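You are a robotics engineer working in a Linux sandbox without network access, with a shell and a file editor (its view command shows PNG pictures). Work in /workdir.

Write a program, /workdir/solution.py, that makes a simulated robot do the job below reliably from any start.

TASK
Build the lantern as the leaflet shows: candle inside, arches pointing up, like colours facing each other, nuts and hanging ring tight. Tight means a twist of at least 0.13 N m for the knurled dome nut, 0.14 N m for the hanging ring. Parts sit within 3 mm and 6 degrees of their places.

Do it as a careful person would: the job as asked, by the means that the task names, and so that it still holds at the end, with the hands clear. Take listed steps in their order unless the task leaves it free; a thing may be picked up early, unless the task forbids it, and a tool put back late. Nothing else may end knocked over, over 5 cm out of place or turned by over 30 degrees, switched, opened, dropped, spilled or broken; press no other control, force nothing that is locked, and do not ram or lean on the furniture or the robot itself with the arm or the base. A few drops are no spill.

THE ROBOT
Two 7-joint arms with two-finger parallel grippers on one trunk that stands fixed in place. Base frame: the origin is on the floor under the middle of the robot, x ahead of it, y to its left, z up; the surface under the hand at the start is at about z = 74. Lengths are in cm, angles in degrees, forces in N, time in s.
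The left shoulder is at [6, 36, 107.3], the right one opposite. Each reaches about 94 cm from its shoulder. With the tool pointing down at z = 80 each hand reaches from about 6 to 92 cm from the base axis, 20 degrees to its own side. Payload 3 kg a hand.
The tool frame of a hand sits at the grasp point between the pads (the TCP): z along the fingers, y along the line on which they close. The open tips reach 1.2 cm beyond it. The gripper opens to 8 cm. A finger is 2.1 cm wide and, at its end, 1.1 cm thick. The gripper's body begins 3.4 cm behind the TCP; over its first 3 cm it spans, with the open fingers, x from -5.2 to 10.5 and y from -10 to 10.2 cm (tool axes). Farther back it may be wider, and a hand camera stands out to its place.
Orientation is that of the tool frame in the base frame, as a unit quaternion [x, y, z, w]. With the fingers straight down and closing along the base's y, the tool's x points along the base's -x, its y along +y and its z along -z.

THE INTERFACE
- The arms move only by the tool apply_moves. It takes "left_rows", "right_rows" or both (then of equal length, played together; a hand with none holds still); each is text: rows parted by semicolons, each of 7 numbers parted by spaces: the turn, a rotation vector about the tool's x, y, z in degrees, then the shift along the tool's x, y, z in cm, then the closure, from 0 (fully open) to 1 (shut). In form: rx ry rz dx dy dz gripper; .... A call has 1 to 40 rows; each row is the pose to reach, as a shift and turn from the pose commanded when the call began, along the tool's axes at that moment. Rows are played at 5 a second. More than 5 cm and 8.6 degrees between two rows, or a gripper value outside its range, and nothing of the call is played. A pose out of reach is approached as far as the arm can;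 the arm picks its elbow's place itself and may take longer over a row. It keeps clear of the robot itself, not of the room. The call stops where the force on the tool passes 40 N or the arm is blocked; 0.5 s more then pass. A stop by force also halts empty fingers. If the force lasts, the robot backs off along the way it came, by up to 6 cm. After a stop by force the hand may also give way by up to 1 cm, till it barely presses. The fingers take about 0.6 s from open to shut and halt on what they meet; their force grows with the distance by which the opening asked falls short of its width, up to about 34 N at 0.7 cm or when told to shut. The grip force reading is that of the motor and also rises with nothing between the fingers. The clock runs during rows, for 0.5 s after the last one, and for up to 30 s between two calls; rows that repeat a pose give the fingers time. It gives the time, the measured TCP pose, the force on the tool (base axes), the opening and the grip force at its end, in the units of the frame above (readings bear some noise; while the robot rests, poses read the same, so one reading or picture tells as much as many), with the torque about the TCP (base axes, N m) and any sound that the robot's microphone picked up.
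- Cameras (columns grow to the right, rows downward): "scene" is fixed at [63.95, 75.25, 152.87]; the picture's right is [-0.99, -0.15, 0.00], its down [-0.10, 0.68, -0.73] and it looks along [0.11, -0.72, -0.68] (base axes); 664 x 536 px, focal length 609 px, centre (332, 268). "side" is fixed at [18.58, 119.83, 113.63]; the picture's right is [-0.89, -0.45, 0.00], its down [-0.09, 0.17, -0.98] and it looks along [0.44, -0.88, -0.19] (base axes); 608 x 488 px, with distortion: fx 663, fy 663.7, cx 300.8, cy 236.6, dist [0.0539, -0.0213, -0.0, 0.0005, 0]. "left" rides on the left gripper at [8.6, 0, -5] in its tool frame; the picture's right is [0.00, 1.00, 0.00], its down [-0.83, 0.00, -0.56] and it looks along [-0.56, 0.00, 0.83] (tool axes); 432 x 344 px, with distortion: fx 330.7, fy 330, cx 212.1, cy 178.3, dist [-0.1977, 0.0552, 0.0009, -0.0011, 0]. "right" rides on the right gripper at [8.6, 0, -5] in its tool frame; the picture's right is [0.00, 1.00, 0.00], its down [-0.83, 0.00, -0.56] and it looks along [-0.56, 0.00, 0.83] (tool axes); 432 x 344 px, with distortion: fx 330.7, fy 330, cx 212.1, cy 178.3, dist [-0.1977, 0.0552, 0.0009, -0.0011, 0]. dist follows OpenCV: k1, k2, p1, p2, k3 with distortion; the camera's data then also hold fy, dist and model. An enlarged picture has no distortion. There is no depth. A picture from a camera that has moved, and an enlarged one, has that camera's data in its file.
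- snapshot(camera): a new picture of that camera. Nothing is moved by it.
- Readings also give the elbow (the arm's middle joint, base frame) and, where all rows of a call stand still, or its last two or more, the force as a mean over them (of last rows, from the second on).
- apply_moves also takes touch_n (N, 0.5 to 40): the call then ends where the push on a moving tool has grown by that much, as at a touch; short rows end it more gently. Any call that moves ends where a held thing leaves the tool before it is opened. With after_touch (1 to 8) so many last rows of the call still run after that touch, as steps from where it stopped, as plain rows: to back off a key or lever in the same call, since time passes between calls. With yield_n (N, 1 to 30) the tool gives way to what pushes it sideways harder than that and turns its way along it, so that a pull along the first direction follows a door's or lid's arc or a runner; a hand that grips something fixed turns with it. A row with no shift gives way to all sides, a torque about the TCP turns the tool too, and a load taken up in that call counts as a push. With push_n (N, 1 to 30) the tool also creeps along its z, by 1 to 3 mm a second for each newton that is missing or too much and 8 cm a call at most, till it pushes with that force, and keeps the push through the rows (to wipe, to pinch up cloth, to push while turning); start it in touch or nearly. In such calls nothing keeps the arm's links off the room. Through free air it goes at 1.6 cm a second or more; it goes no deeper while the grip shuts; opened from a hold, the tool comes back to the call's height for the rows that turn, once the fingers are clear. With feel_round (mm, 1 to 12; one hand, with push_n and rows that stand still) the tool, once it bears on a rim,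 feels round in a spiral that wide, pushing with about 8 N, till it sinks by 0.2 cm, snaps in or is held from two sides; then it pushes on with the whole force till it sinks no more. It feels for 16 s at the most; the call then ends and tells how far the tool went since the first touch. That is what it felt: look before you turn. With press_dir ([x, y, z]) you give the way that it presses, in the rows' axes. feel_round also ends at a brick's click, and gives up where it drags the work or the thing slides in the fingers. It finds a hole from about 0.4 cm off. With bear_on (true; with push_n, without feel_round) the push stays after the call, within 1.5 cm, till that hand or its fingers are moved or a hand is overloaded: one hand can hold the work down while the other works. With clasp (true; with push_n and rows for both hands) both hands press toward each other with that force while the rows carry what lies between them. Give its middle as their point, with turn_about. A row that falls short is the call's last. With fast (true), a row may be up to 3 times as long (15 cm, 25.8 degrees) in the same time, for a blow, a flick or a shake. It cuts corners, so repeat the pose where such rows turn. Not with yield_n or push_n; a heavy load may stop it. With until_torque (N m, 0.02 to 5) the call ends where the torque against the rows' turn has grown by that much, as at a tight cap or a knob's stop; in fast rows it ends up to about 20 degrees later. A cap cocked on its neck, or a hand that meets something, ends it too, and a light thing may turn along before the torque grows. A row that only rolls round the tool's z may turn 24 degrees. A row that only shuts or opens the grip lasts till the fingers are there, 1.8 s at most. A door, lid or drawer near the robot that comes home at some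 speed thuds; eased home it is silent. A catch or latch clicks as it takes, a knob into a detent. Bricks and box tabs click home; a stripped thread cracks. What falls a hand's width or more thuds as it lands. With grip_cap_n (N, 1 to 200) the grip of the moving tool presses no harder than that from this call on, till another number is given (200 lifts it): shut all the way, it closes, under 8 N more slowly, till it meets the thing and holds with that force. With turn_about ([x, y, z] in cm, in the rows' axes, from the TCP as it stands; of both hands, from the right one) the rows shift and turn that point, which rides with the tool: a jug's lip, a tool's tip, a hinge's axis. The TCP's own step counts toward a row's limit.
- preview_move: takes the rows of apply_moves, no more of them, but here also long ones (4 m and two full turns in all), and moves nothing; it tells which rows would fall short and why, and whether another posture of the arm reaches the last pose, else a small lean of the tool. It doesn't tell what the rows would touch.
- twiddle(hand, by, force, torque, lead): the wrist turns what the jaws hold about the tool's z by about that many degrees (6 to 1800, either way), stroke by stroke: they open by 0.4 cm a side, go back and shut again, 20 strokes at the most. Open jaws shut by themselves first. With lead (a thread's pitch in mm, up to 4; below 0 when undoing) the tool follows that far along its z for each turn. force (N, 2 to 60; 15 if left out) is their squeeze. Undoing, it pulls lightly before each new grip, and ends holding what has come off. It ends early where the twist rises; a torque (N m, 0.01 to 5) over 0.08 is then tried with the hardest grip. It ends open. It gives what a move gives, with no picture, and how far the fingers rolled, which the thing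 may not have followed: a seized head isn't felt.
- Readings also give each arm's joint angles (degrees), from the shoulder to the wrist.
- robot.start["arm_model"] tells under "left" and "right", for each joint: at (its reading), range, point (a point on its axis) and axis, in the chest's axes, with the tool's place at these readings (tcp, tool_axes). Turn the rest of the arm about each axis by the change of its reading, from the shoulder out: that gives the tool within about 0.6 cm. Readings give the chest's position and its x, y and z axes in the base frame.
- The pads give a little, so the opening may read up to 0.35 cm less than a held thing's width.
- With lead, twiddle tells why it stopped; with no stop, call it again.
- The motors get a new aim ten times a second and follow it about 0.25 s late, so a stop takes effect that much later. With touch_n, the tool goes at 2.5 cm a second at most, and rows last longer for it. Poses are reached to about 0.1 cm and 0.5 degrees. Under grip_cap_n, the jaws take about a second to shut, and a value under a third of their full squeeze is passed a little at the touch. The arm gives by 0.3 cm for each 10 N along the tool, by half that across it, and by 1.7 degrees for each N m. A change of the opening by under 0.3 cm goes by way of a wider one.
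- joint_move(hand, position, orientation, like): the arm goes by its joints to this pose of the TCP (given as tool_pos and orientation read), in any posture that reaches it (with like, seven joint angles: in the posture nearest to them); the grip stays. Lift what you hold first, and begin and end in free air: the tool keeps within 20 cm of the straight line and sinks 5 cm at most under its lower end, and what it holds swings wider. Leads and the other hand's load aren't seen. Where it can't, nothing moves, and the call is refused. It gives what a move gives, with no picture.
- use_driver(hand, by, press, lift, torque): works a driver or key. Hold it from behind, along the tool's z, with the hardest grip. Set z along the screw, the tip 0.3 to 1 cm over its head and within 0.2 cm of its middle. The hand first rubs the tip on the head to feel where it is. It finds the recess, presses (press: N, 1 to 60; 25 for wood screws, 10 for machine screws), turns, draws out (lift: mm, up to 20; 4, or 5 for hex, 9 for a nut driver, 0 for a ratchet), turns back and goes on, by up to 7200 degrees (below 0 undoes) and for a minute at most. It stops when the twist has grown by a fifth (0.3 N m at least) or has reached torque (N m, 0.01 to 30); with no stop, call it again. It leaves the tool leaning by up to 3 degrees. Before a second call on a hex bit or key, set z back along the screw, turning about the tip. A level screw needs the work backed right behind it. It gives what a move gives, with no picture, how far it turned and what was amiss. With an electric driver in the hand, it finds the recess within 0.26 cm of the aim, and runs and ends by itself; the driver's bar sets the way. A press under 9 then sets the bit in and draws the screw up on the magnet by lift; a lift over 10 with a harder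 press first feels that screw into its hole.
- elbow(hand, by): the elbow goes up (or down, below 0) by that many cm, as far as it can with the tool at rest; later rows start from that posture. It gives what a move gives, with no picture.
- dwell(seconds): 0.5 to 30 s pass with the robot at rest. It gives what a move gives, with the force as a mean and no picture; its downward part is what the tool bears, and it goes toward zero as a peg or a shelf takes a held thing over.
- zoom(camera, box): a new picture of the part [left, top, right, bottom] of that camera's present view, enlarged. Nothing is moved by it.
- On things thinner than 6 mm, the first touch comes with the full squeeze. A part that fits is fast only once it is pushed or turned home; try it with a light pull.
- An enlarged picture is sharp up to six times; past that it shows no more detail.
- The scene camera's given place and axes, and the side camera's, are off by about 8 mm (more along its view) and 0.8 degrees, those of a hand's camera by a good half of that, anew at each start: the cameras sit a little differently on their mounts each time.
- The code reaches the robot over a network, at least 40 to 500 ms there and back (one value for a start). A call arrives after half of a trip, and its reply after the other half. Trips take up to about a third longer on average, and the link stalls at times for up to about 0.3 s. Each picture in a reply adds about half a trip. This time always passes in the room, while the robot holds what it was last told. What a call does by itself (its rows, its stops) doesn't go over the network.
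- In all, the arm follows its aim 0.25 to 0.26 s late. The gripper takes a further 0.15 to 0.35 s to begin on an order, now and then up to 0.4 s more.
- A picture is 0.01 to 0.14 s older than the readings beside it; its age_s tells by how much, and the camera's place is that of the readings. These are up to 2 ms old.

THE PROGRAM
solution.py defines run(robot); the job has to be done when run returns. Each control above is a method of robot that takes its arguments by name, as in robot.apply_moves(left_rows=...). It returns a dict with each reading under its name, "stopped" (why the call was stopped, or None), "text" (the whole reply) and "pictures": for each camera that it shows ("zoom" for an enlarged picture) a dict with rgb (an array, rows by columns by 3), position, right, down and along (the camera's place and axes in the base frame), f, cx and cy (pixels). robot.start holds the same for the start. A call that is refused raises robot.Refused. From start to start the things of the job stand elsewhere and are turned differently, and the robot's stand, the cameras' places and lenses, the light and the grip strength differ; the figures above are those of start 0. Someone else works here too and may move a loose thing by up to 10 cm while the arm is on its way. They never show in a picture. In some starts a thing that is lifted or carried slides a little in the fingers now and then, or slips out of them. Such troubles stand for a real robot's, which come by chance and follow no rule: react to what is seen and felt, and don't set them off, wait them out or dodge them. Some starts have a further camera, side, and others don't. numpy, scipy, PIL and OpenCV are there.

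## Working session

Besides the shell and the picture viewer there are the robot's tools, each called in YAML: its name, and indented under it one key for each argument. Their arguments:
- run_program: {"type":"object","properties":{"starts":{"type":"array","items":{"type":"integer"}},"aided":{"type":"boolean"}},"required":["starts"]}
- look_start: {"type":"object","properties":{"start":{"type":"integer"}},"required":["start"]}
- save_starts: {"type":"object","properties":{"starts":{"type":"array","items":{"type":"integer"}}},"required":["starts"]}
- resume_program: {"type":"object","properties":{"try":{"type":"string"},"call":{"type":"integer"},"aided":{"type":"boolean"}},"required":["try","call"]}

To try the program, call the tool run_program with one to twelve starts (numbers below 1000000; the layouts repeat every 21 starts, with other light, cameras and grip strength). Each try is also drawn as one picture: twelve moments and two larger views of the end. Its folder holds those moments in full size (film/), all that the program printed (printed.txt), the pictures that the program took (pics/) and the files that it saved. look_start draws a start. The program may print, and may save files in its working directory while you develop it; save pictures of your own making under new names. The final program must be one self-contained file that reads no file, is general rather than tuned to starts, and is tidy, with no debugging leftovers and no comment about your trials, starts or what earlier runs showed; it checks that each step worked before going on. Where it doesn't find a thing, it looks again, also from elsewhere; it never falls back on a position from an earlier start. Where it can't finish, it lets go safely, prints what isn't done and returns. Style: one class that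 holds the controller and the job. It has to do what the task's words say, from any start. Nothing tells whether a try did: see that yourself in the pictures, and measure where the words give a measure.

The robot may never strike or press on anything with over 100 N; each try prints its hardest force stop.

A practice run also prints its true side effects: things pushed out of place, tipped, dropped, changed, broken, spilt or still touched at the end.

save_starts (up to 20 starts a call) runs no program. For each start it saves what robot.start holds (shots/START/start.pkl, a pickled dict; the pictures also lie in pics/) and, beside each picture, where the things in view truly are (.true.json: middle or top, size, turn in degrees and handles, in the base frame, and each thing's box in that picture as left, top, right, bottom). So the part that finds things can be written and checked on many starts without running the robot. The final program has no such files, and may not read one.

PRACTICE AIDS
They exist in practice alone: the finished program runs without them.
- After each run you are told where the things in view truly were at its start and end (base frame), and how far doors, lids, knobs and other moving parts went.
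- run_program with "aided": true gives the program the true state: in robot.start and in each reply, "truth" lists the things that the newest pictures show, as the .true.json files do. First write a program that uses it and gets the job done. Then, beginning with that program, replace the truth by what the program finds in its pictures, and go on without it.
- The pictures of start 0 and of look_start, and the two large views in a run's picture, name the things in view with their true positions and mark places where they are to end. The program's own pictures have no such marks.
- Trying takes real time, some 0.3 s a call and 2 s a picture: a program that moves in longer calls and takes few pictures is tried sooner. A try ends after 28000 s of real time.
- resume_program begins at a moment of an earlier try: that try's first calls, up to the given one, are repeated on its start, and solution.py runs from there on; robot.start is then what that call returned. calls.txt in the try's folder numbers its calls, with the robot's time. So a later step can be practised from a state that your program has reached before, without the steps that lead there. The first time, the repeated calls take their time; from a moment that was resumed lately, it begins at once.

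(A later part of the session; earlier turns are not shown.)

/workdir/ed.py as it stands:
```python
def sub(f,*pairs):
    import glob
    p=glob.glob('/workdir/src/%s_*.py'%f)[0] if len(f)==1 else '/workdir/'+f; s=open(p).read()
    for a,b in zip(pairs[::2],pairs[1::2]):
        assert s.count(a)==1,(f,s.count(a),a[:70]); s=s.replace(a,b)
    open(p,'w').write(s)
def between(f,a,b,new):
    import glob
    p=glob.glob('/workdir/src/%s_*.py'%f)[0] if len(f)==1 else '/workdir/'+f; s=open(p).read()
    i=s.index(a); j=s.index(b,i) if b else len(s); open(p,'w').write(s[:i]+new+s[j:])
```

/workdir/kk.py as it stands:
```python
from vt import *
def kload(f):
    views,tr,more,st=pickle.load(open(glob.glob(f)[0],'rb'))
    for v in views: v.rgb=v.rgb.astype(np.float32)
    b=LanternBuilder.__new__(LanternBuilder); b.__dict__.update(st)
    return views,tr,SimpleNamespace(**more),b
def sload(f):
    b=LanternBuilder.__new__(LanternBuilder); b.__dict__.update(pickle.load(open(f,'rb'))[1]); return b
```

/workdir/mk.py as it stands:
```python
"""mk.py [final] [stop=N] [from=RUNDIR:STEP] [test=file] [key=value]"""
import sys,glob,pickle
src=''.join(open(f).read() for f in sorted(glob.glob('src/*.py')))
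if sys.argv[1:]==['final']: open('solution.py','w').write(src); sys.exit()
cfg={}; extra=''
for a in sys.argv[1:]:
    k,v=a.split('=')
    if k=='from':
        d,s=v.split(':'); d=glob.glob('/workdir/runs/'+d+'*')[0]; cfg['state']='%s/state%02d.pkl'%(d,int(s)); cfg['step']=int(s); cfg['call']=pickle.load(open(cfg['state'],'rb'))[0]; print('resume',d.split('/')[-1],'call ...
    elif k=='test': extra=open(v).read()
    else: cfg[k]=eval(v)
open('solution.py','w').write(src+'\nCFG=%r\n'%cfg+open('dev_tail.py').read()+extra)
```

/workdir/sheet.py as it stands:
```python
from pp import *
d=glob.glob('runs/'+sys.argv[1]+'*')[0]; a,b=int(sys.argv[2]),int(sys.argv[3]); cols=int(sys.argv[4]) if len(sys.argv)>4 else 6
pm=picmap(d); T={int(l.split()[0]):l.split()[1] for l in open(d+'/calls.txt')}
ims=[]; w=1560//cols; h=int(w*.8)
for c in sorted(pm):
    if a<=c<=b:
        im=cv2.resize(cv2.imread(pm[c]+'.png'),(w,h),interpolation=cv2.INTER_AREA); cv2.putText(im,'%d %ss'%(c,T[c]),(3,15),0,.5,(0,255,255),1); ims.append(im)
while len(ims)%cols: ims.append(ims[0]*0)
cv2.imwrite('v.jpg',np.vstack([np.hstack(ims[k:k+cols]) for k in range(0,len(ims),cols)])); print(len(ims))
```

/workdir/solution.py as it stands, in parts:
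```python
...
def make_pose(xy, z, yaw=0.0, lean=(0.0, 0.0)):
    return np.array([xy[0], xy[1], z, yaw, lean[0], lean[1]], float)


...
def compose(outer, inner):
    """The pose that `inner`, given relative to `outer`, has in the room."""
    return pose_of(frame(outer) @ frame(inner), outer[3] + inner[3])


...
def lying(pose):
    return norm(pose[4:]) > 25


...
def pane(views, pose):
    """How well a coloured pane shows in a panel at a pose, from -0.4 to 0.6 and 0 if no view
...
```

run_program:
  starts: [116,117,118,119,120,121,122,123]

```text
start 116: the program ran to its end; ended at 413 s after 198 calls; force stops 0; side effects: lantern ring is still touched; picture: runs/039_start116/film.png
truly, at the start (base frame, cm): lantern base middle [71.5, -3.0, 80.6], turned -99.0 degrees; grooved pillar middle [82.7, -3.6, 80.6], turned -89.0 degrees; grooved pillar middle [82.8, -8.8, 80.6], turned -89.0 degrees; grooved pillar middle [82.8, -14.0, 80.6], turned -89.0 degrees; grooved pillar middle [82.9, -19.2, 80.6], turned -89.0 degrees; red glazed panel middle [76.3, 37.5, 80.0], turned -7.0 degrees; green glazed panel middle [75.1, 28.0, 80.0], turned -7.0 degrees; red glazed panel middle [75.7, 32.8, 80.0], turned -7.0 degrees; green glazed panel middle [74.5, 23.3, 80.0], turned -7.0 degrees; candle cup middle [63.2, 17.5, 75.0], turned -67.0 degrees; candle middle [79.0, 8.9, 76.5], turned -112.0 degrees; lantern roof middle [70.4, -33.1, 76.5], turned -81.0 degrees; knurled dome nut middle [72.0, -13.4, 75.0], turned -96.0 degrees; knurled dome nut middle [58.9, -9.2, 75.0], turned -110.0 degrees; knurled dome nut middle [77.0, -16.2, 75.0], turned -93.0 degrees; knurled dome nut middle [64.0, -13.4, 75.0], turned -56.0 degrees
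truly, at the end (base frame, cm): lantern base middle [66.2, 1.4, 80.6], turned -98.0 degrees; grooved pillar middle [82.7, -3.6, 80.6], turned -89.0 degrees; grooved pillar middle [82.8, -8.8, 80.6], turned -89.0 degrees; grooved pillar middle [82.8, -14.0, 80.6], turned -89.0 degrees; grooved pillar middle [82.9, -19.2, 80.6], turned -89.0 degrees; red glazed panel middle [76.4, 37.8, 80.0], turned -7.0 degrees; green glazed panel middle [75.2, 28.3, 80.0], turned -7.0 degrees; red glazed panel middle [75.8, 33.0, 80.0], turned -7.0 degrees; green glazed panel middle [74.7, 23.8, 80.0], turned -7.0 degrees; candle cup middle [66.2, 1.4, 76.6], turned -75.0 degrees; candle middle [66.2, 1.4, 78.5], turned -76.0 degrees; lantern roof middle [70.4, -33.1, 76.5], turned -81.0 degrees; knurled dome nut middle [72.0, -13.4, 75.0], turned -96.0 degrees; knurled dome nut middle [58.9, -9.2, 75.0], turned -110.0 degrees; knurled dome nut middle [77.0, -16.2, 75.0], turned -93.0 degrees; knurled dome nut middle [64.0, -13.4, 75.0], turned -56.0 degrees
Trouble: the cup was not gripped.
Trouble: the ring met something on its way down.
Trouble: the ring met something on its way down.
Trouble: the ring met something on its way down.
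Trouble: the ring met something on its way down.
Trouble: the ring met something on its way down.
Trouble: the ring met something on its way down.
Trouble: the ring met something on its way down.
Trouble: the ring met something on its way down.
Trouble: the ring met something on its way down.
Trouble: the ring met something on its way down.
Trouble: the ring met something on its way down.
Not done: lay out the small parts, fit a pillar, fit a pillar, fit a pillar, fit a pillar, fit a red panel, fit a red panel, fit a green panel, fit a green panel, put the roof on, tighten a nut, tighten a nut, tighten a nut, tighten a nut, tighten the ring.

start 117: the program ran to its end; ended at 2081 s after 989 calls; force stops 0; side effects: none; picture: runs/039_start117/film.png
truly, at the start (base frame, cm): lantern base middle [76.3, -0.4, 80.6], turned -58.0 degrees; grooved pillar middle [80.0, -16.7, 80.6], turned -70.0 degrees; grooved pillar middle [81.8, -21.6, 80.6], turned -70.0 degrees; grooved pillar middle [83.5, -26.5, 80.6], turned -70.0 degrees; grooved pillar middle [85.3, -31.4, 80.6], turned -70.0 degrees; red glazed panel middle [84.4, 34.0, 80.0], turned -35.0 degrees; green glazed panel middle [78.9, 26.2, 80.0], turned -35.0 degrees; red glazed panel middle [81.7, 30.1, 80.0], turned -35.0 degrees; green glazed panel middle [76.1, 22.3, 80.0], turned -35.0 degrees; candle cup middle [61.8, 14.6, 75.0], turned -102.0 degrees; candle middle [76.0, 14.2, 76.5], turned -96.0 degrees; lantern roof middle [63.8, -30.1, 76.5], turned -105.0 degrees; knurled dome nut middle [58.1, -2.6, 75.0], turned -79.0 degrees; knurled dome nut middle [62.1, -12.2, 75.0], turned -58.0 degrees; knurled dome nut middle [73.1, -15.0, 75.0], turned -113.0 degrees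; knurled dome nut middle [58.6, -7.7, 75.0], turned -119.0 degrees
truly, at the end (base frame, cm): lantern base middle [65.4, -0.6, 80.6], turned -64.0 degrees; grooved pillar middle [63.5, -6.2, 80.8], turned -153.0 degrees; grooved pillar middle [67.3, 5.0, 80.8], turned -154.0 degrees; grooved pillar middle [71.0, -2.5, 80.8], turned -64.0 degrees; grooved pillar middle [59.8, 1.3, 80.8], turned -155.0 degrees; red glazed panel middle [69.3, 1.2, 80.8], turned -64.0 degrees; green glazed panel middle [67.3, -4.4, 80.8], turned -154.0 degrees; red glazed panel middle [61.6, -2.4, 80.8], turned -64.0 degrees; green glazed panel middle [63.5, 3.1, 80.8], turned -154.0 degrees; candle cup middle [65.4, -0.6, 76.6], turned -165.0 degrees; candle middle [65.4, -0.6, 78.5], turned 155.0 degrees; lantern roof middle [65.5, -0.6, 88.6], turned -64.0 degrees; knurled dome nut middle [59.8, 1.3, 87.5], turned 151.0 degrees; knurled dome nut middle [63.5, -6.2, 87.5], turned -22.0 degrees; knurled dome nut middle [71.0, -2.5, 87.5], turned 180.0 degrees; knurled dome nut middle [67.3, 5.0, 87.5], turned -114.0 degrees
The lantern is built.

start 118: the program ran to its end; ended at 2388 s after 1089 calls; force stops 0; side effects: none; picture: runs/039_start118/film.png
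truly, at the start (base frame, cm): lantern base middle [70.5, 0.0, 80.6], turned -81.0 degrees; grooved pillar middle [82.6, -19.8, 80.6], turned -85.0 degrees; grooved pillar middle [83.1, -25.0, 80.6], turned -85.0 degrees; grooved pillar middle [83.6, -30.1, 80.6], turned -85.0 degrees; grooved pillar middle [84.1, -35.3, 80.6], turned -85.0 degrees; red glazed panel middle [79.3, 38.4, 80.0], turned 25.0 degrees; green glazed panel middle [83.3, 29.7, 80.0], turned 25.0 degrees; red glazed panel middle [81.3, 34.1, 80.0], turned 25.0 degrees; green glazed panel middle [85.3, 25.3, 80.0], turned 25.0 degrees; candle cup middle [66.9, 17.5, 75.0], turned -64.0 degrees; candle middle [81.3, 0.6, 76.5], turned -120.0 degrees; lantern roof middle [67.7, -30.1, 76.5], turned -110.0 degrees; knurled dome nut middle [72.3, -17.7, 75.0], turned -129.0 degrees; knurled dome nut middle [65.0, -10.7, 75.0], turned -105.0 degrees; knurled dome nut middle [76.5, -10.3, 75.0], turned -113.0 degrees; knurled dome nut middle [60.1, -13.9, 75.0], turned -111.0 degrees
truly, at the end (base frame, cm): lantern base middle [65.7, 1.5, 80.6], turned -92.0 degrees; grooved pillar middle [61.7, 5.9, 80.8], turned -92.0 degrees; grooved pillar middle [61.3, -2.5, 80.8], turned -92.0 degrees; grooved pillar middle [70.1, 5.5, 80.8], turned -94.0 degrees; grooved pillar middle [69.8, -2.9, 80.8], turned -2.0 degrees; red glazed panel middle [70.0, 1.3, 80.8], turned -92.0 degrees; green glazed panel middle [65.6, -2.7, 80.8], turned -3.0 degrees; red glazed panel middle [61.5, 1.6, 80.8], turned -93.0 degrees; green glazed panel middle [66.0, 5.7, 80.8], turned 178.0 degrees; candle cup middle [65.8, 1.5, 76.6], turned -97.0 degrees; candle middle [66.0, 1.5, 78.5], turned 142.0 degrees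; lantern roof middle [65.8, 1.5, 88.6], turned -92.0 degrees; knurled dome nut middle [61.4, -2.5, 87.5], turned -170.0 degrees; knurled dome nut middle [70.1, 5.5, 87.5], turned -150.0 degrees; knurled dome nut middle [69.8, -2.9, 87.5], turned 113.0 degrees; knurled dome nut middle [61.7, 5.9, 87.5], turned -51.0 degrees
Trouble: the candle was not gripped.
Trouble: the roof met something on its way down.
Trouble: the nut does not find its thread.
Trouble: the nut slipped out of the fingers.
The lantern is built.

start 119: the program ran to its end; ended at 2065 s after 982 calls; force stops 0; side effects: none; picture: runs/039_start119/film.png
truly, at the start (base frame, cm): lantern base middle [71.5, -2.3, 80.6], turned -87.0 degrees; grooved pillar middle [85.6, -10.2, 80.6], turned -95.0 degrees; grooved pillar middle [85.1, -15.4, 80.6], turned -95.0 degrees; grooved pillar middle [84.7, -20.6, 80.6], turned -95.0 degrees; grooved pillar middle [84.3, -25.8, 80.6], turned -95.0 degrees; red glazed panel middle [71.7, 35.3, 80.0], turned -20.0 degrees; green glazed panel middle [68.4, 26.3, 80.0], turned -20.0 degrees; red glazed panel middle [70.1, 30.8, 80.0], turned -20.0 degrees; green glazed panel middle [66.8, 21.8, 80.0], turned -20.0 degrees; candle cup middle [61.2, 8.9, 75.0], turned -87.0 degrees; candle middle [62.3, 2.9, 76.5], turned -99.0 degrees; lantern roof middle [66.1, -30.6, 76.5], turned -115.0 degrees; knurled dome nut middle [62.5, -9.1, 75.0], turned -119.0 degrees; knurled dome nut middle [61.4, -16.7, 75.0], turned -90.0 degrees; knurled dome nut middle [80.6, -0.9, 75.0], turned -81.0 degrees; knurled dome nut middle [78.3, -15.1, 75.0], turned -111.0 degrees
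truly, at the end (base frame, cm): lantern base middle [65.3, 3.5, 80.6], turned -95.0 degrees; grooved pillar middle [60.8, -0.4, 80.8], turned -5.0 degrees; grooved pillar middle [61.5, 8.0, 80.8], turned -95.0 degrees; grooved pillar middle [69.9, 7.3, 80.8], turned -5.0 degrees; grooved pillar middle [69.2, -1.1, 80.8], turned -95.0 degrees; red glazed panel middle [69.6, 3.1, 80.8], turned -95.0 degrees; green glazed panel middle [65.0, -0.7, 80.8], turned -5.0 degrees; red glazed panel middle [61.2, 3.8, 80.8], turned -95.0 degrees; green glazed panel middle [65.7, 7.7, 80.8], turned -5.0 degrees; candle cup middle [65.4, 3.5, 76.6], turned -121.0 degrees; candle middle [65.5, 3.4, 78.5], turned 17.0 degrees; lantern roof middle [65.4, 3.5, 88.6], turned -95.0 degrees; knurled dome nut middle [69.9, 7.3, 87.5], turned -149.0 degrees; knurled dome nut middle [61.5, 8.0, 87.5], turned -49.0 degrees; knurled dome nut middle [60.8, -0.4, 87.5], turned -117.0 degrees; knurled dome nut middle [69.2, -1.1, 87.5], turned -40.0 degrees
Trouble: the nut does not find its thread.
The lantern is built.

start 120: the program ran to its end; ended at 2355 s after 1071 calls; force stops 0; side effects: none; picture: runs/039_start120/film.png
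truly, at the start (base frame, cm): lantern base middle [74.9, 1.9, 80.6], turned -64.0 degrees; grooved pillar middle [82.5, -14.5, 80.6], turned -86.0 degrees; grooved pillar middle [82.8, -19.7, 80.6], turned -86.0 degrees; grooved pillar middle [83.2, -24.9, 80.6], turned -86.0 degrees; grooved pillar middle [83.5, -30.1, 80.6], turned -86.0 degrees; red glazed panel middle [74.9, 38.2, 80.0], turned -18.0 degrees; green glazed panel middle [71.9, 29.1, 80.0], turned -18.0 degrees; red glazed panel middle [73.4, 33.7, 80.0], turned -18.0 degrees; green glazed panel middle [70.4, 24.5, 80.0], turned -18.0 degrees; candle cup middle [62.4, 2.3, 75.0], turned -68.0 degrees; candle middle [68.7, 14.3, 76.5], turned -69.0 degrees; lantern roof middle [65.0, -31.8, 76.5], turned -91.0 degrees; knurled dome nut middle [76.4, -12.9, 75.0], turned -94.0 degrees; knurled dome nut middle [57.6, -7.2, 75.0], turned -94.0 degrees; knurled dome nut middle [64.7, -12.2, 75.0], turned -105.0 degrees; knurled dome nut middle [72.0, -15.4, 75.0], turned -127.0 degrees
truly, at the end (base frame, cm): lantern base middle [63.0, -6.0, 80.6], turned -71.0 degrees; grooved pillar middle [57.6, -3.4, 80.8], turned -71.0 degrees; grooved pillar middle [60.4, -11.4, 80.8], turned -160.0 degrees; grooved pillar middle [65.6, -0.7, 80.8], turned -71.0 degrees; grooved pillar middle [68.3, -8.6, 80.8], turned -162.0 degrees; red glazed panel middle [66.9, -4.6, 80.8], turned -71.0 degrees; green glazed panel middle [64.4, -10.0, 80.8], turned -161.0 degrees; red glazed panel middle [59.0, -7.4, 80.8], turned -71.0 degrees; green glazed panel middle [61.5, -2.0, 80.8], turned -161.0 degrees; candle cup middle [63.0, -6.0, 76.6], turned -66.0 degrees; candle middle [63.1, -6.1, 78.5], turned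 -79.0 degrees; lantern roof middle [63.0, -6.0, 88.6], turned -71.0 degrees; knurled dome nut middle [57.6, -3.4, 87.5], turned 16.0 degrees; knurled dome nut middle [68.3, -8.6, 87.5], turned 12.0 degrees; knurled dome nut middle [65.6, -0.7, 87.5], turned -171.0 degrees; knurled dome nut middle [60.4, -11.4, 87.5], turned -121.0 degrees
Trouble: the cup was not gripped.
The lantern is built.

start 121: the program ran to its end; ended at 2399 s after 998 calls; force stops 0; side effects: none; picture: runs/039_start121/film.png
truly, at the start (base frame, cm): lantern base middle [75.1, 0.1, 80.6], turned -118.0 degrees; grooved pillar middle [82.7, -19.9, 80.6], turned -84.0 degrees; grooved pillar middle [83.3, -25.0, 80.6], turned -84.0 degrees; grooved pillar middle [83.8, -30.2, 80.6], turned -84.0 degrees; grooved pillar middle [84.3, -35.4, 80.6], turned -84.0 degrees; red glazed panel middle [74.0, 37.1, 80.0], turned 39.0 degrees; green glazed panel middle [80.0, 29.7, 80.0], turned 39.0 degrees; red glazed panel middle [77.0, 33.4, 80.0], turned 39.0 degrees; green glazed panel middle [83.0, 25.9, 80.0], turned 39.0 degrees; candle cup middle [61.5, 1.4, 75.0], turned -56.0 degrees; candle middle [72.9, 12.5, 76.5], turned -117.0 degrees; lantern roof middle [63.5, -29.0, 76.5], turned -103.0 degrees; knurled dome nut middle [58.1, -9.8, 75.0], turned -79.0 degrees; knurled dome nut middle [63.5, -8.8, 75.0], turned -121.0 degrees; knurled dome nut middle [62.1, -13.5, 75.0], turned -85.0 degrees; knurled dome nut middle [75.5, -22.6, 75.0], turned -79.0 degrees
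truly, at the end (base frame, cm): lantern base middle [67.7, -0.2, 80.6], turned -121.0 degrees; grooved pillar middle [62.0, -1.7, 80.8], turned -121.0 degrees; grooved pillar middle [66.3, 5.5, 80.8], turned -121.0 degrees; grooved pillar middle [69.2, -6.0, 80.8], turned -120.0 degrees; grooved pillar middle [73.5, 1.2, 80.8], turned -31.0 degrees; red glazed panel middle [69.9, 3.3, 80.8], turned -31.0 degrees; green glazed panel middle [71.4, -2.3, 80.8], turned -121.0 degrees; red glazed panel middle [65.6, -3.9, 80.8], turned -31.0 degrees; green glazed panel middle [64.2, 1.9, 80.8], turned -121.0 degrees; candle cup middle [67.7, -0.2, 76.6], turned -134.0 degrees; candle middle [67.7, -0.3, 78.5], turned -132.0 degrees; lantern roof middle [67.8, -0.2, 88.6], turned -31.0 degrees; knurled dome nut middle [69.2, -6.0, 87.5], turned -64.0 degrees; knurled dome nut middle [66.3, 5.5, 87.5], turned -122.0 degrees; knurled dome nut middle [73.5, 1.2, 87.5], turned 149.0 degrees; knurled dome nut middle [62.0, -1.7, 87.5], turned -127.0 degrees
Trouble: the nut does not find its thread.
The lantern is built.

start 122: the program ran to its end; ended at 2127 s after 982 calls; force stops 0; side effects: none; picture: runs/039_start122/film.png
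truly, at the start (base frame, cm): lantern base middle [71.8, -0.3, 80.6], turned -100.0 degrees; grooved pillar middle [80.1, -21.7, 80.6], turned -81.0 degrees; grooved pillar middle [80.9, -26.9, 80.6], turned -81.0 degrees; grooved pillar middle [81.7, -32.0, 80.6], turned -81.0 degrees; grooved pillar middle [82.5, -37.1, 80.6], turned -81.0 degrees; red glazed panel middle [75.0, 35.2, 80.0], turned 34.0 degrees; green glazed panel middle [80.4, 27.2, 80.0], turned 34.0 degrees; red glazed panel middle [77.7, 31.2, 80.0], turned 34.0 degrees; green glazed panel middle [83.1, 23.3, 80.0], turned 34.0 degrees; candle cup middle [60.8, 4.0, 75.0], turned -110.0 degrees; candle middle [85.5, 2.1, 76.5], turned -84.0 degrees; lantern roof middle [66.3, -30.4, 76.5], turned -64.0 degrees; knurled dome nut middle [59.9, -5.1, 75.0], turned -88.0 degrees; knurled dome nut middle [61.8, -13.2, 75.0], turned -95.0 degrees; knurled dome nut middle [68.2, -11.5, 75.0], turned -95.0 degrees; knurled dome nut middle [58.3, -12.5, 75.0], turned -89.0 degrees
truly, at the end (base frame, cm): lantern base middle [64.1, 3.9, 80.6], turned -99.0 degrees; grooved pillar middle [59.3, 0.4, 80.8], turned -100.0 degrees; grooved pillar middle [60.7, 8.7, 80.8], turned -99.0 degrees; grooved pillar middle [67.6, -1.0, 80.8], turned -99.0 degrees; grooved pillar middle [68.9, 7.3, 80.8], turned -10.0 degrees; red glazed panel middle [64.8, 8.1, 80.8], turned -9.0 degrees; green glazed panel middle [68.2, 3.2, 80.8], turned -99.0 degrees; red glazed panel middle [63.4, -0.3, 80.8], turned -10.0 degrees; green glazed panel middle [60.0, 4.6, 80.8], turned -99.0 degrees; candle cup middle [64.0, 3.9, 76.6], turned -144.0 degrees; candle middle [64.1, 3.9, 78.5], turned -18.0 degrees; lantern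 roof middle [64.2, 3.9, 88.6], turned -99.0 degrees; knurled dome nut middle [69.0, 7.3, 87.5], turned -141.0 degrees; knurled dome nut middle [67.6, -1.0, 87.5], turned 7.0 degrees; knurled dome nut middle [60.7, 8.7, 87.5], turned -55.0 degrees; knurled dome nut middle [59.3, 0.4, 87.5], turned -150.0 degrees
Trouble: the cup was not gripped.
The lantern is built.

start 123: the program crashed; ended at 1040 s after 520 calls; force stops 0; side effects: none; picture: runs/039_start123/film.png
truly, at the start (base frame, cm): lantern base middle [76.6, -2.3, 80.6], turned -91.0 degrees; grooved pillar middle [81.9, -20.7, 80.6], turned -55.0 degrees; grooved pillar middle [84.8, -25.0, 80.6], turned -55.0 degrees; grooved pillar middle [87.8, -29.3, 80.6], turned -55.0 degrees; grooved pillar middle [90.7, -33.6, 80.6], turned -55.0 degrees; red glazed panel middle [63.4, 34.5, 80.0], turned 0.0 degrees; green glazed panel middle [63.4, 24.9, 80.0], turned 0.0 degrees; red glazed panel middle [63.4, 29.7, 80.0], turned 0.0 degrees; green glazed panel middle [63.4, 20.1, 80.0], turned 0.0 degrees; candle cup middle [59.2, 9.0, 75.0], turned -114.0 degrees; candle middle [60.3, 0.9, 76.5], turned -121.0 degrees; lantern roof middle [68.8, -32.4, 76.5], turned -105.0 degrees; knurled dome nut middle [74.4, -16.4, 75.0], turned -120.0 degrees; knurled dome nut middle [62.2, -8.6, 75.0], turned -90.0 degrees; knurled dome nut middle [66.8, -10.4, 75.0], turned -69.0 degrees; knurled dome nut middle [72.8, -11.5, 75.0], turned -69.0 degrees
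truly, at the end (base frame, cm): lantern base middle [68.4, -1.1, 80.6], turned -85.0 degrees; grooved pillar middle [72.9, -5.0, 80.8], turned 5.0 degrees; grooved pillar middle [72.2, 3.4, 80.8], turned 4.0 degrees; grooved pillar middle [64.6, -5.7, 80.8], turned 5.0 degrees; grooved pillar middle [63.8, 2.7, 80.8], turned -85.0 degrees; red glazed panel middle [68.1, 8.4, 75.1], turned -21.0 degrees; green glazed panel middle [63.4, 24.9, 80.0], turned 0.0 degrees; red glazed panel middle [64.2, -1.6, 80.8], turned -85.0 degrees; green glazed panel middle [63.4, 20.1, 80.0], turned 0.0 degrees; candle cup middle [68.4, -1.1, 76.6], turned -155.0 degrees; candle middle [68.2, -1.1, 78.5], turned -101.0 degrees; lantern roof middle [68.8, -32.4, 76.5], turned -105.0 degrees; knurled dome nut middle [71.0, -19.9, 75.0], turned -80.0 degrees; knurled dome nut middle [79.1, -36.0, 75.0], turned -117.0 degrees; knurled dome nut middle [65.0, -17.9, 75.0], turned -94.0 degrees; knurled dome nut middle [61.0, -22.0, 75.0], turned -98.0 degrees
Trouble: the nut slipped out of the fingers.
Trouble: the panel slipped out of the fingers.
Traceback (most recent call last):
  File "solution.py", line 2228, in run
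    LanternBuilder(robot).build()
    ~~~~~~~~~~~~~~~~~~~~~~~~~~~^^
  File "solution.py", line 2221, in build
    while steps and self.insist(*steps[0][1:]):
                    ~~~~~~~~~~~^^^^^^^^^^^^^^^
  File "solution.py", line 2191, in insist
    self.recover()
    ~~~~~~~~~~~~^^
  File "solution.py", line 2183, in recover
    self.hunt(self.lost[0])
    ~~~~~~~~~^^^^^^^^^^^^^^
  File "solution.py", line 1317, in hunt
    results.append(self.recognise(views, thing, point))
                   ~~~~~~~~~~~~~~^^^^^^^^^^^^^^^^^^^^^
  File "solution.py", line 1300, in recognise
    pose, score = max((credit(*result) for result in results if self.possible(thing, result[0])),
                  ~~~^^^^^^^^^^^^^^^^^^^^^^^^^^^^^^^^^^^^^^^^^^^^^^^^^^^^^^^^^^^^^^^^^^^^^^^^^^^^
  File "solution.py", line 1300, in <genexpr>
    pose, score = max((credit(*result) for result in results if self.possible(thing, result[0])),
                       ~~~~~~^^^^^^^^^
  File "solution.py", line 1278, in credit
    return by_colour(views, thing, pose, score - 0.06 * fallen(pose) * sum((aloft, again)))
  File "solution.py", line 627, in by_colour
    poses = [pose] + [compose(pose, make_pose((0, 0), 10.4, 0, (0, 180)))] * lying(pose)
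                     ~~~~~~~~~~~~~~~~~~~~~~~~~~~~~~~~~~~~~~~~~~~~~~~~~~~~~~^~~~~~~~~~~~~
TypeError: can't multiply sequence by non-int of type 'numpy.bool'
```

```bash
cd /workdir && python3 - <<'EOF'
from ed import *
sub('d','''    poses = [pose] + [compose(pose, make_pose((0, 0), 10.4, 0, (0, 180)))] * lying(pose)
    pose = max(poses, key=lambda option: pane(views, option)[0])
''','''    if lying(pose):
        reversed_pose = compose(pose, make_pose((0, 0), 10.4, 0, (0, 180)))
        pose = max(pose, reversed_pose, key=lambda option: pane(views, option)[0])
''')
EOF
python3 mk.py final; cat src/a_*.py | sed -n 1,94p; grep -n '\] \* \|) \* [a-z_]*(' solution.py | grep -v "np\.\(r_\|c_\)" | cut -c1-150; sed -n '140,198p' runs/039_start116/calls.txt | tr '\n' ';'; python3 sheet.py 039_start116 100 198 5; cat pp.py
```

```text
"""Builds the lantern with two arms, guided by their hand cameras and by touch.

Lengths are in cm, angles in degrees. A pose is [x, y, z, yaw, lean x, lean y]: a turn about
the vertical and then a lean that swings the lower end towards (lean x, lean y). A hand's pose
is that of its grasp point, a thing's pose that of the middle of its foot.
"""
from functools import lru_cache
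from itertools import chain, islice, product
from types import SimpleNamespace

import cv2
import numpy as np
from numpy.linalg import inv, norm
from scipy.ndimage import gaussian_filter1d
from scipy.optimize import least_squares
from scipy.spatial.transform import Rotation

TABLE = 74.0
SIDE = {"left": 1, "right": -1}
OTHER = {"left": "right", "right": "left"}
DOWN = np.diag([-1.0, 1.0, -1.0])  # the tool's axes at yaw 0 without lean


# ---------------------------------------------------------------- poses

def along(yaw):
    return np.array([np.cos(np.radians(yaw)), np.sin(np.radians(yaw))])


def heading(vector):
    return float(np.degrees(np.arctan2(vector[1], vector[0])))


def wrap(angle, period=360):
    return (angle + period / 2) % period - period / 2


def make_pose(xy, z, yaw=0.0, lean=(0.0, 0.0)):
    return np.array([xy[0], xy[1], z, yaw, lean[0], lean[1]], float)


def at_height(pose, z):
    return make_pose(pose, z, pose[3], pose[4:])


def attitude(pose):
    c, s = along(pose[3])
    tilt = cv2.Rodrigues(np.radians([pose[5], -pose[4], 0.0]))[0]
    return tilt @ [[c, -s, 0], [s, c, 0], [0, 0, 1]]


def frame(pose):
    matrix = np.eye(4)
    matrix[:3, :3], matrix[:3, 3] = attitude(pose), pose[:3]
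    return matrix


def pose_of(matrix, yaw_near):
    down = -matrix[:3, 2]
    lean = np.degrees(np.arccos(np.clip(-down[2], -1, 1))) * along(heading(down))
    yaw = heading(attitude(make_pose((0, 0), 0, 0, lean)).T @ matrix[:3, 0])
    return make_pose(matrix[:2, 3], matrix[2, 3], yaw_near + wrap(yaw - yaw_near), lean)


def compose(outer, inner):
    """The pose that `inner`, given relative to `outer`, has in the room."""
    return pose_of(frame(outer) @ frame(inner), outer[3] + inner[3])


def relative(outer, pose):
    return pose_of(inv(frame(outer)) @ frame(pose), pose[3] - outer[3])


def to_room(points, pose):
    return pose[:3] + points @ attitude(pose).T


def to_own(points, pose):
    return (points - pose[:3]) @ attitude(pose)


def backed(pose, distance):
    """The pose moved up along its own axis."""
    return np.r_[to_room(np.array([0, 0, distance]), pose), pose[3:]]


def fallen(pose):
    return norm(pose[4:]) > 2


def lying(pose):
    return norm(pose[4:]) > 25


60:    lean = np.degrees(np.arccos(np.clip(-down[2], -1, 1))) * along(heading(down))
174:    return norm(error[:3] * [0.3 if thing.kind == "panel" else 1, 1, 1]) < 0.3 and norm(error[4:]) < 4
309:            turns = np.linspace(0, 360, int(4 + (22 if propped else 44) * along(lean)[1]), endpoint=False)
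415:    return total / np.maximum(count, 0.7 * len(points) * max(1, len(views) - 1))
427:    normal = way[:, ::-1] * [-1, 1]
429:    across = pixels[:, None] + steps[:, None] * normal[:, None]
438:    return pixels + shift[:, None] * normal, normal, found
469:        pixels = max(2.0, round(share * reach * scale), round(8 * share) * bool(landmarks))
509:    return pose, (seen + scan(views, thing, pose[None, :3], pose[None] * [0, 0, 0, 1, 1, 1], 0.06).item()) / 2
772:    back, forearm = (np.append(-np.cos(rise) * along(heading(way)), np.sin(rise))
774:    inward = SIDE[hand] * np.cross(attitude(pose)[:, 2], forearm)
822:            askew = abs(wrap(turn, 180)) * (kind == "ring")
845:            + [(0.95 * z, z, 1.9)] * (kind == "nut"))
860:    ends = [np.zeros(6)] + [make_pose((0, 0), PILLAR, 0, (180, 0))] * (thing.kind == "pillar")
906:            tool[:3] += attitude(tool)[:, 1] * (across.min() + across.max()) / 2
976:        self.lost += [thing_of(kind) for kind in ("cup", "candle", *["nut"] * 4, "ring")]
1005:        roll = SIDE[hand] * self.now[hand + "_joint angles"][6]
1034:            turn = norm(end[3:] - start[3:]) * (1 + max(norm(start[4:]), norm(end[4:])) / 200)
1037:        steps = [(pose, jaw) for pose in path[1:] + path[-1:] * rest]
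1050:        self.play([(self.aim[self.hand], jaw)] * 2, grip_cap_n=squeeze)
1054:        self.play([(self.aim[self.hand], self.jaw[self.hand])] * 10)
1134:            depth = SIGHT[0] * x + SIGHT[2] * z
1135:            ray = np.array([y, SIGHT[0] * z - SIGHT[2] * x]) / depth
1171:                sight = point[:3] - np.arange(2, length, 0.5)[:, None] * ray
1200:            yaw = azimuth(hand, poses[0]) + SIDE[hand] * turn
1268:        homes = [thing.home] * (thing.home is not None) + self.seats_of(thing)
1279:            return by_colour(views, thing, pose, score - 0.06 * fallen(pose) * sum((aloft, again)))
1313:            if not self.held and point[1] * SIDE[self.hand] < -5:
1742:            self.move(*[start] * 4, start + way, step=0.6, push_n=push, press_dir=self.downward())
1781:                poses = poses + [make_pose(end - norm(rod) * along(yaw + heading(rod)), TABLE, yaw)]
1951:        self.play([(self.aim[self.hand], 0)] * 3, push_n=5, feel_round=3, press_dir=self.downward())
2206:                + [("fit a pillar", self.fit_pillar)] * 4
2207:                + [("fit a red panel", self.fit_panel, True)] * 2
2208:                + [("fit a green panel", self.fit_panel, False)] * 2
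2209:                + [("put the roof on", self.fit_roof)] + [("tighten a nut", self.fit_nut)] * 4
140 254.8 s apply_moves;141 255.8 s apply_moves;142 256.9 s apply_moves;143 257.9 s apply_moves;144 258.9 s apply_moves;145 259.9 s apply_moves;146 261.3 s apply_moves;147 262.5 s apply_moves;148 264.3 s apply_moves;149 264.4 s zoom;150 267.9 s apply_moves;151 268.1 s zoom;152 275.2 s apply_moves;153 275.3 s zoom;154 278.6 s apply_moves;155 278.7 s zoom;156 283.8 s apply_moves;157 288.3 s apply_moves;158 289.3 s apply_moves;159 290.3 s apply_moves;160 291.3 s apply_moves;161 292.4 s apply_moves;162 293.4 s apply_moves;163 295.1 s apply_moves;164 296.6 s apply_moves;165 298.3 s apply_moves;166 300.8 s apply_moves;167 305.9 s apply_moves;168 307.3 s apply_moves;169 311.0 s apply_moves;170 316.3 s apply_moves;171 317.8 s apply_moves;172 321.1 s apply_moves;173 326.3 s apply_moves;174 327.8 s apply_moves;175 331.1 s apply_moves;176 336.2 s apply_moves;177 337.6 s apply_moves;178 340.9 s apply_moves;179 346.2 s apply_moves;180 347.7 s apply_moves;181 351.0 s apply_moves;182 356.3 s apply_moves;183 357.7 s apply_moves;184 361.1 s apply_moves;185 366.6 s apply_moves;186 368.0 s apply_moves;187 371.4 s apply_moves;188 376.8 s apply_moves;189 378.2 s apply_moves;190 381.5 s apply_moves;191 386.9 s apply_moves;192 388.4 s apply_moves;193 391.9 s apply_moves;194 397.3 s apply_moves;195 398.7 s apply_moves;196 402.5 s apply_moves;197 408.0 s apply_moves;198 412.8 s apply_moves;15
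from kk import *
import re
def picmap(d):
    calls=[int(l.split()[0]) for l in open(d+'/calls.txt') if l.strip().endswith('zoom')]
    pics=sorted(glob.glob(d+'/pics/*_zoom.json'),key=lambda f:int(f.split('/')[-1].split('_')[0]))
    return dict(zip(calls,[p[:-5] for p in pics]))
def nums(s): return np.array([float(x) for x in s.split()])
```

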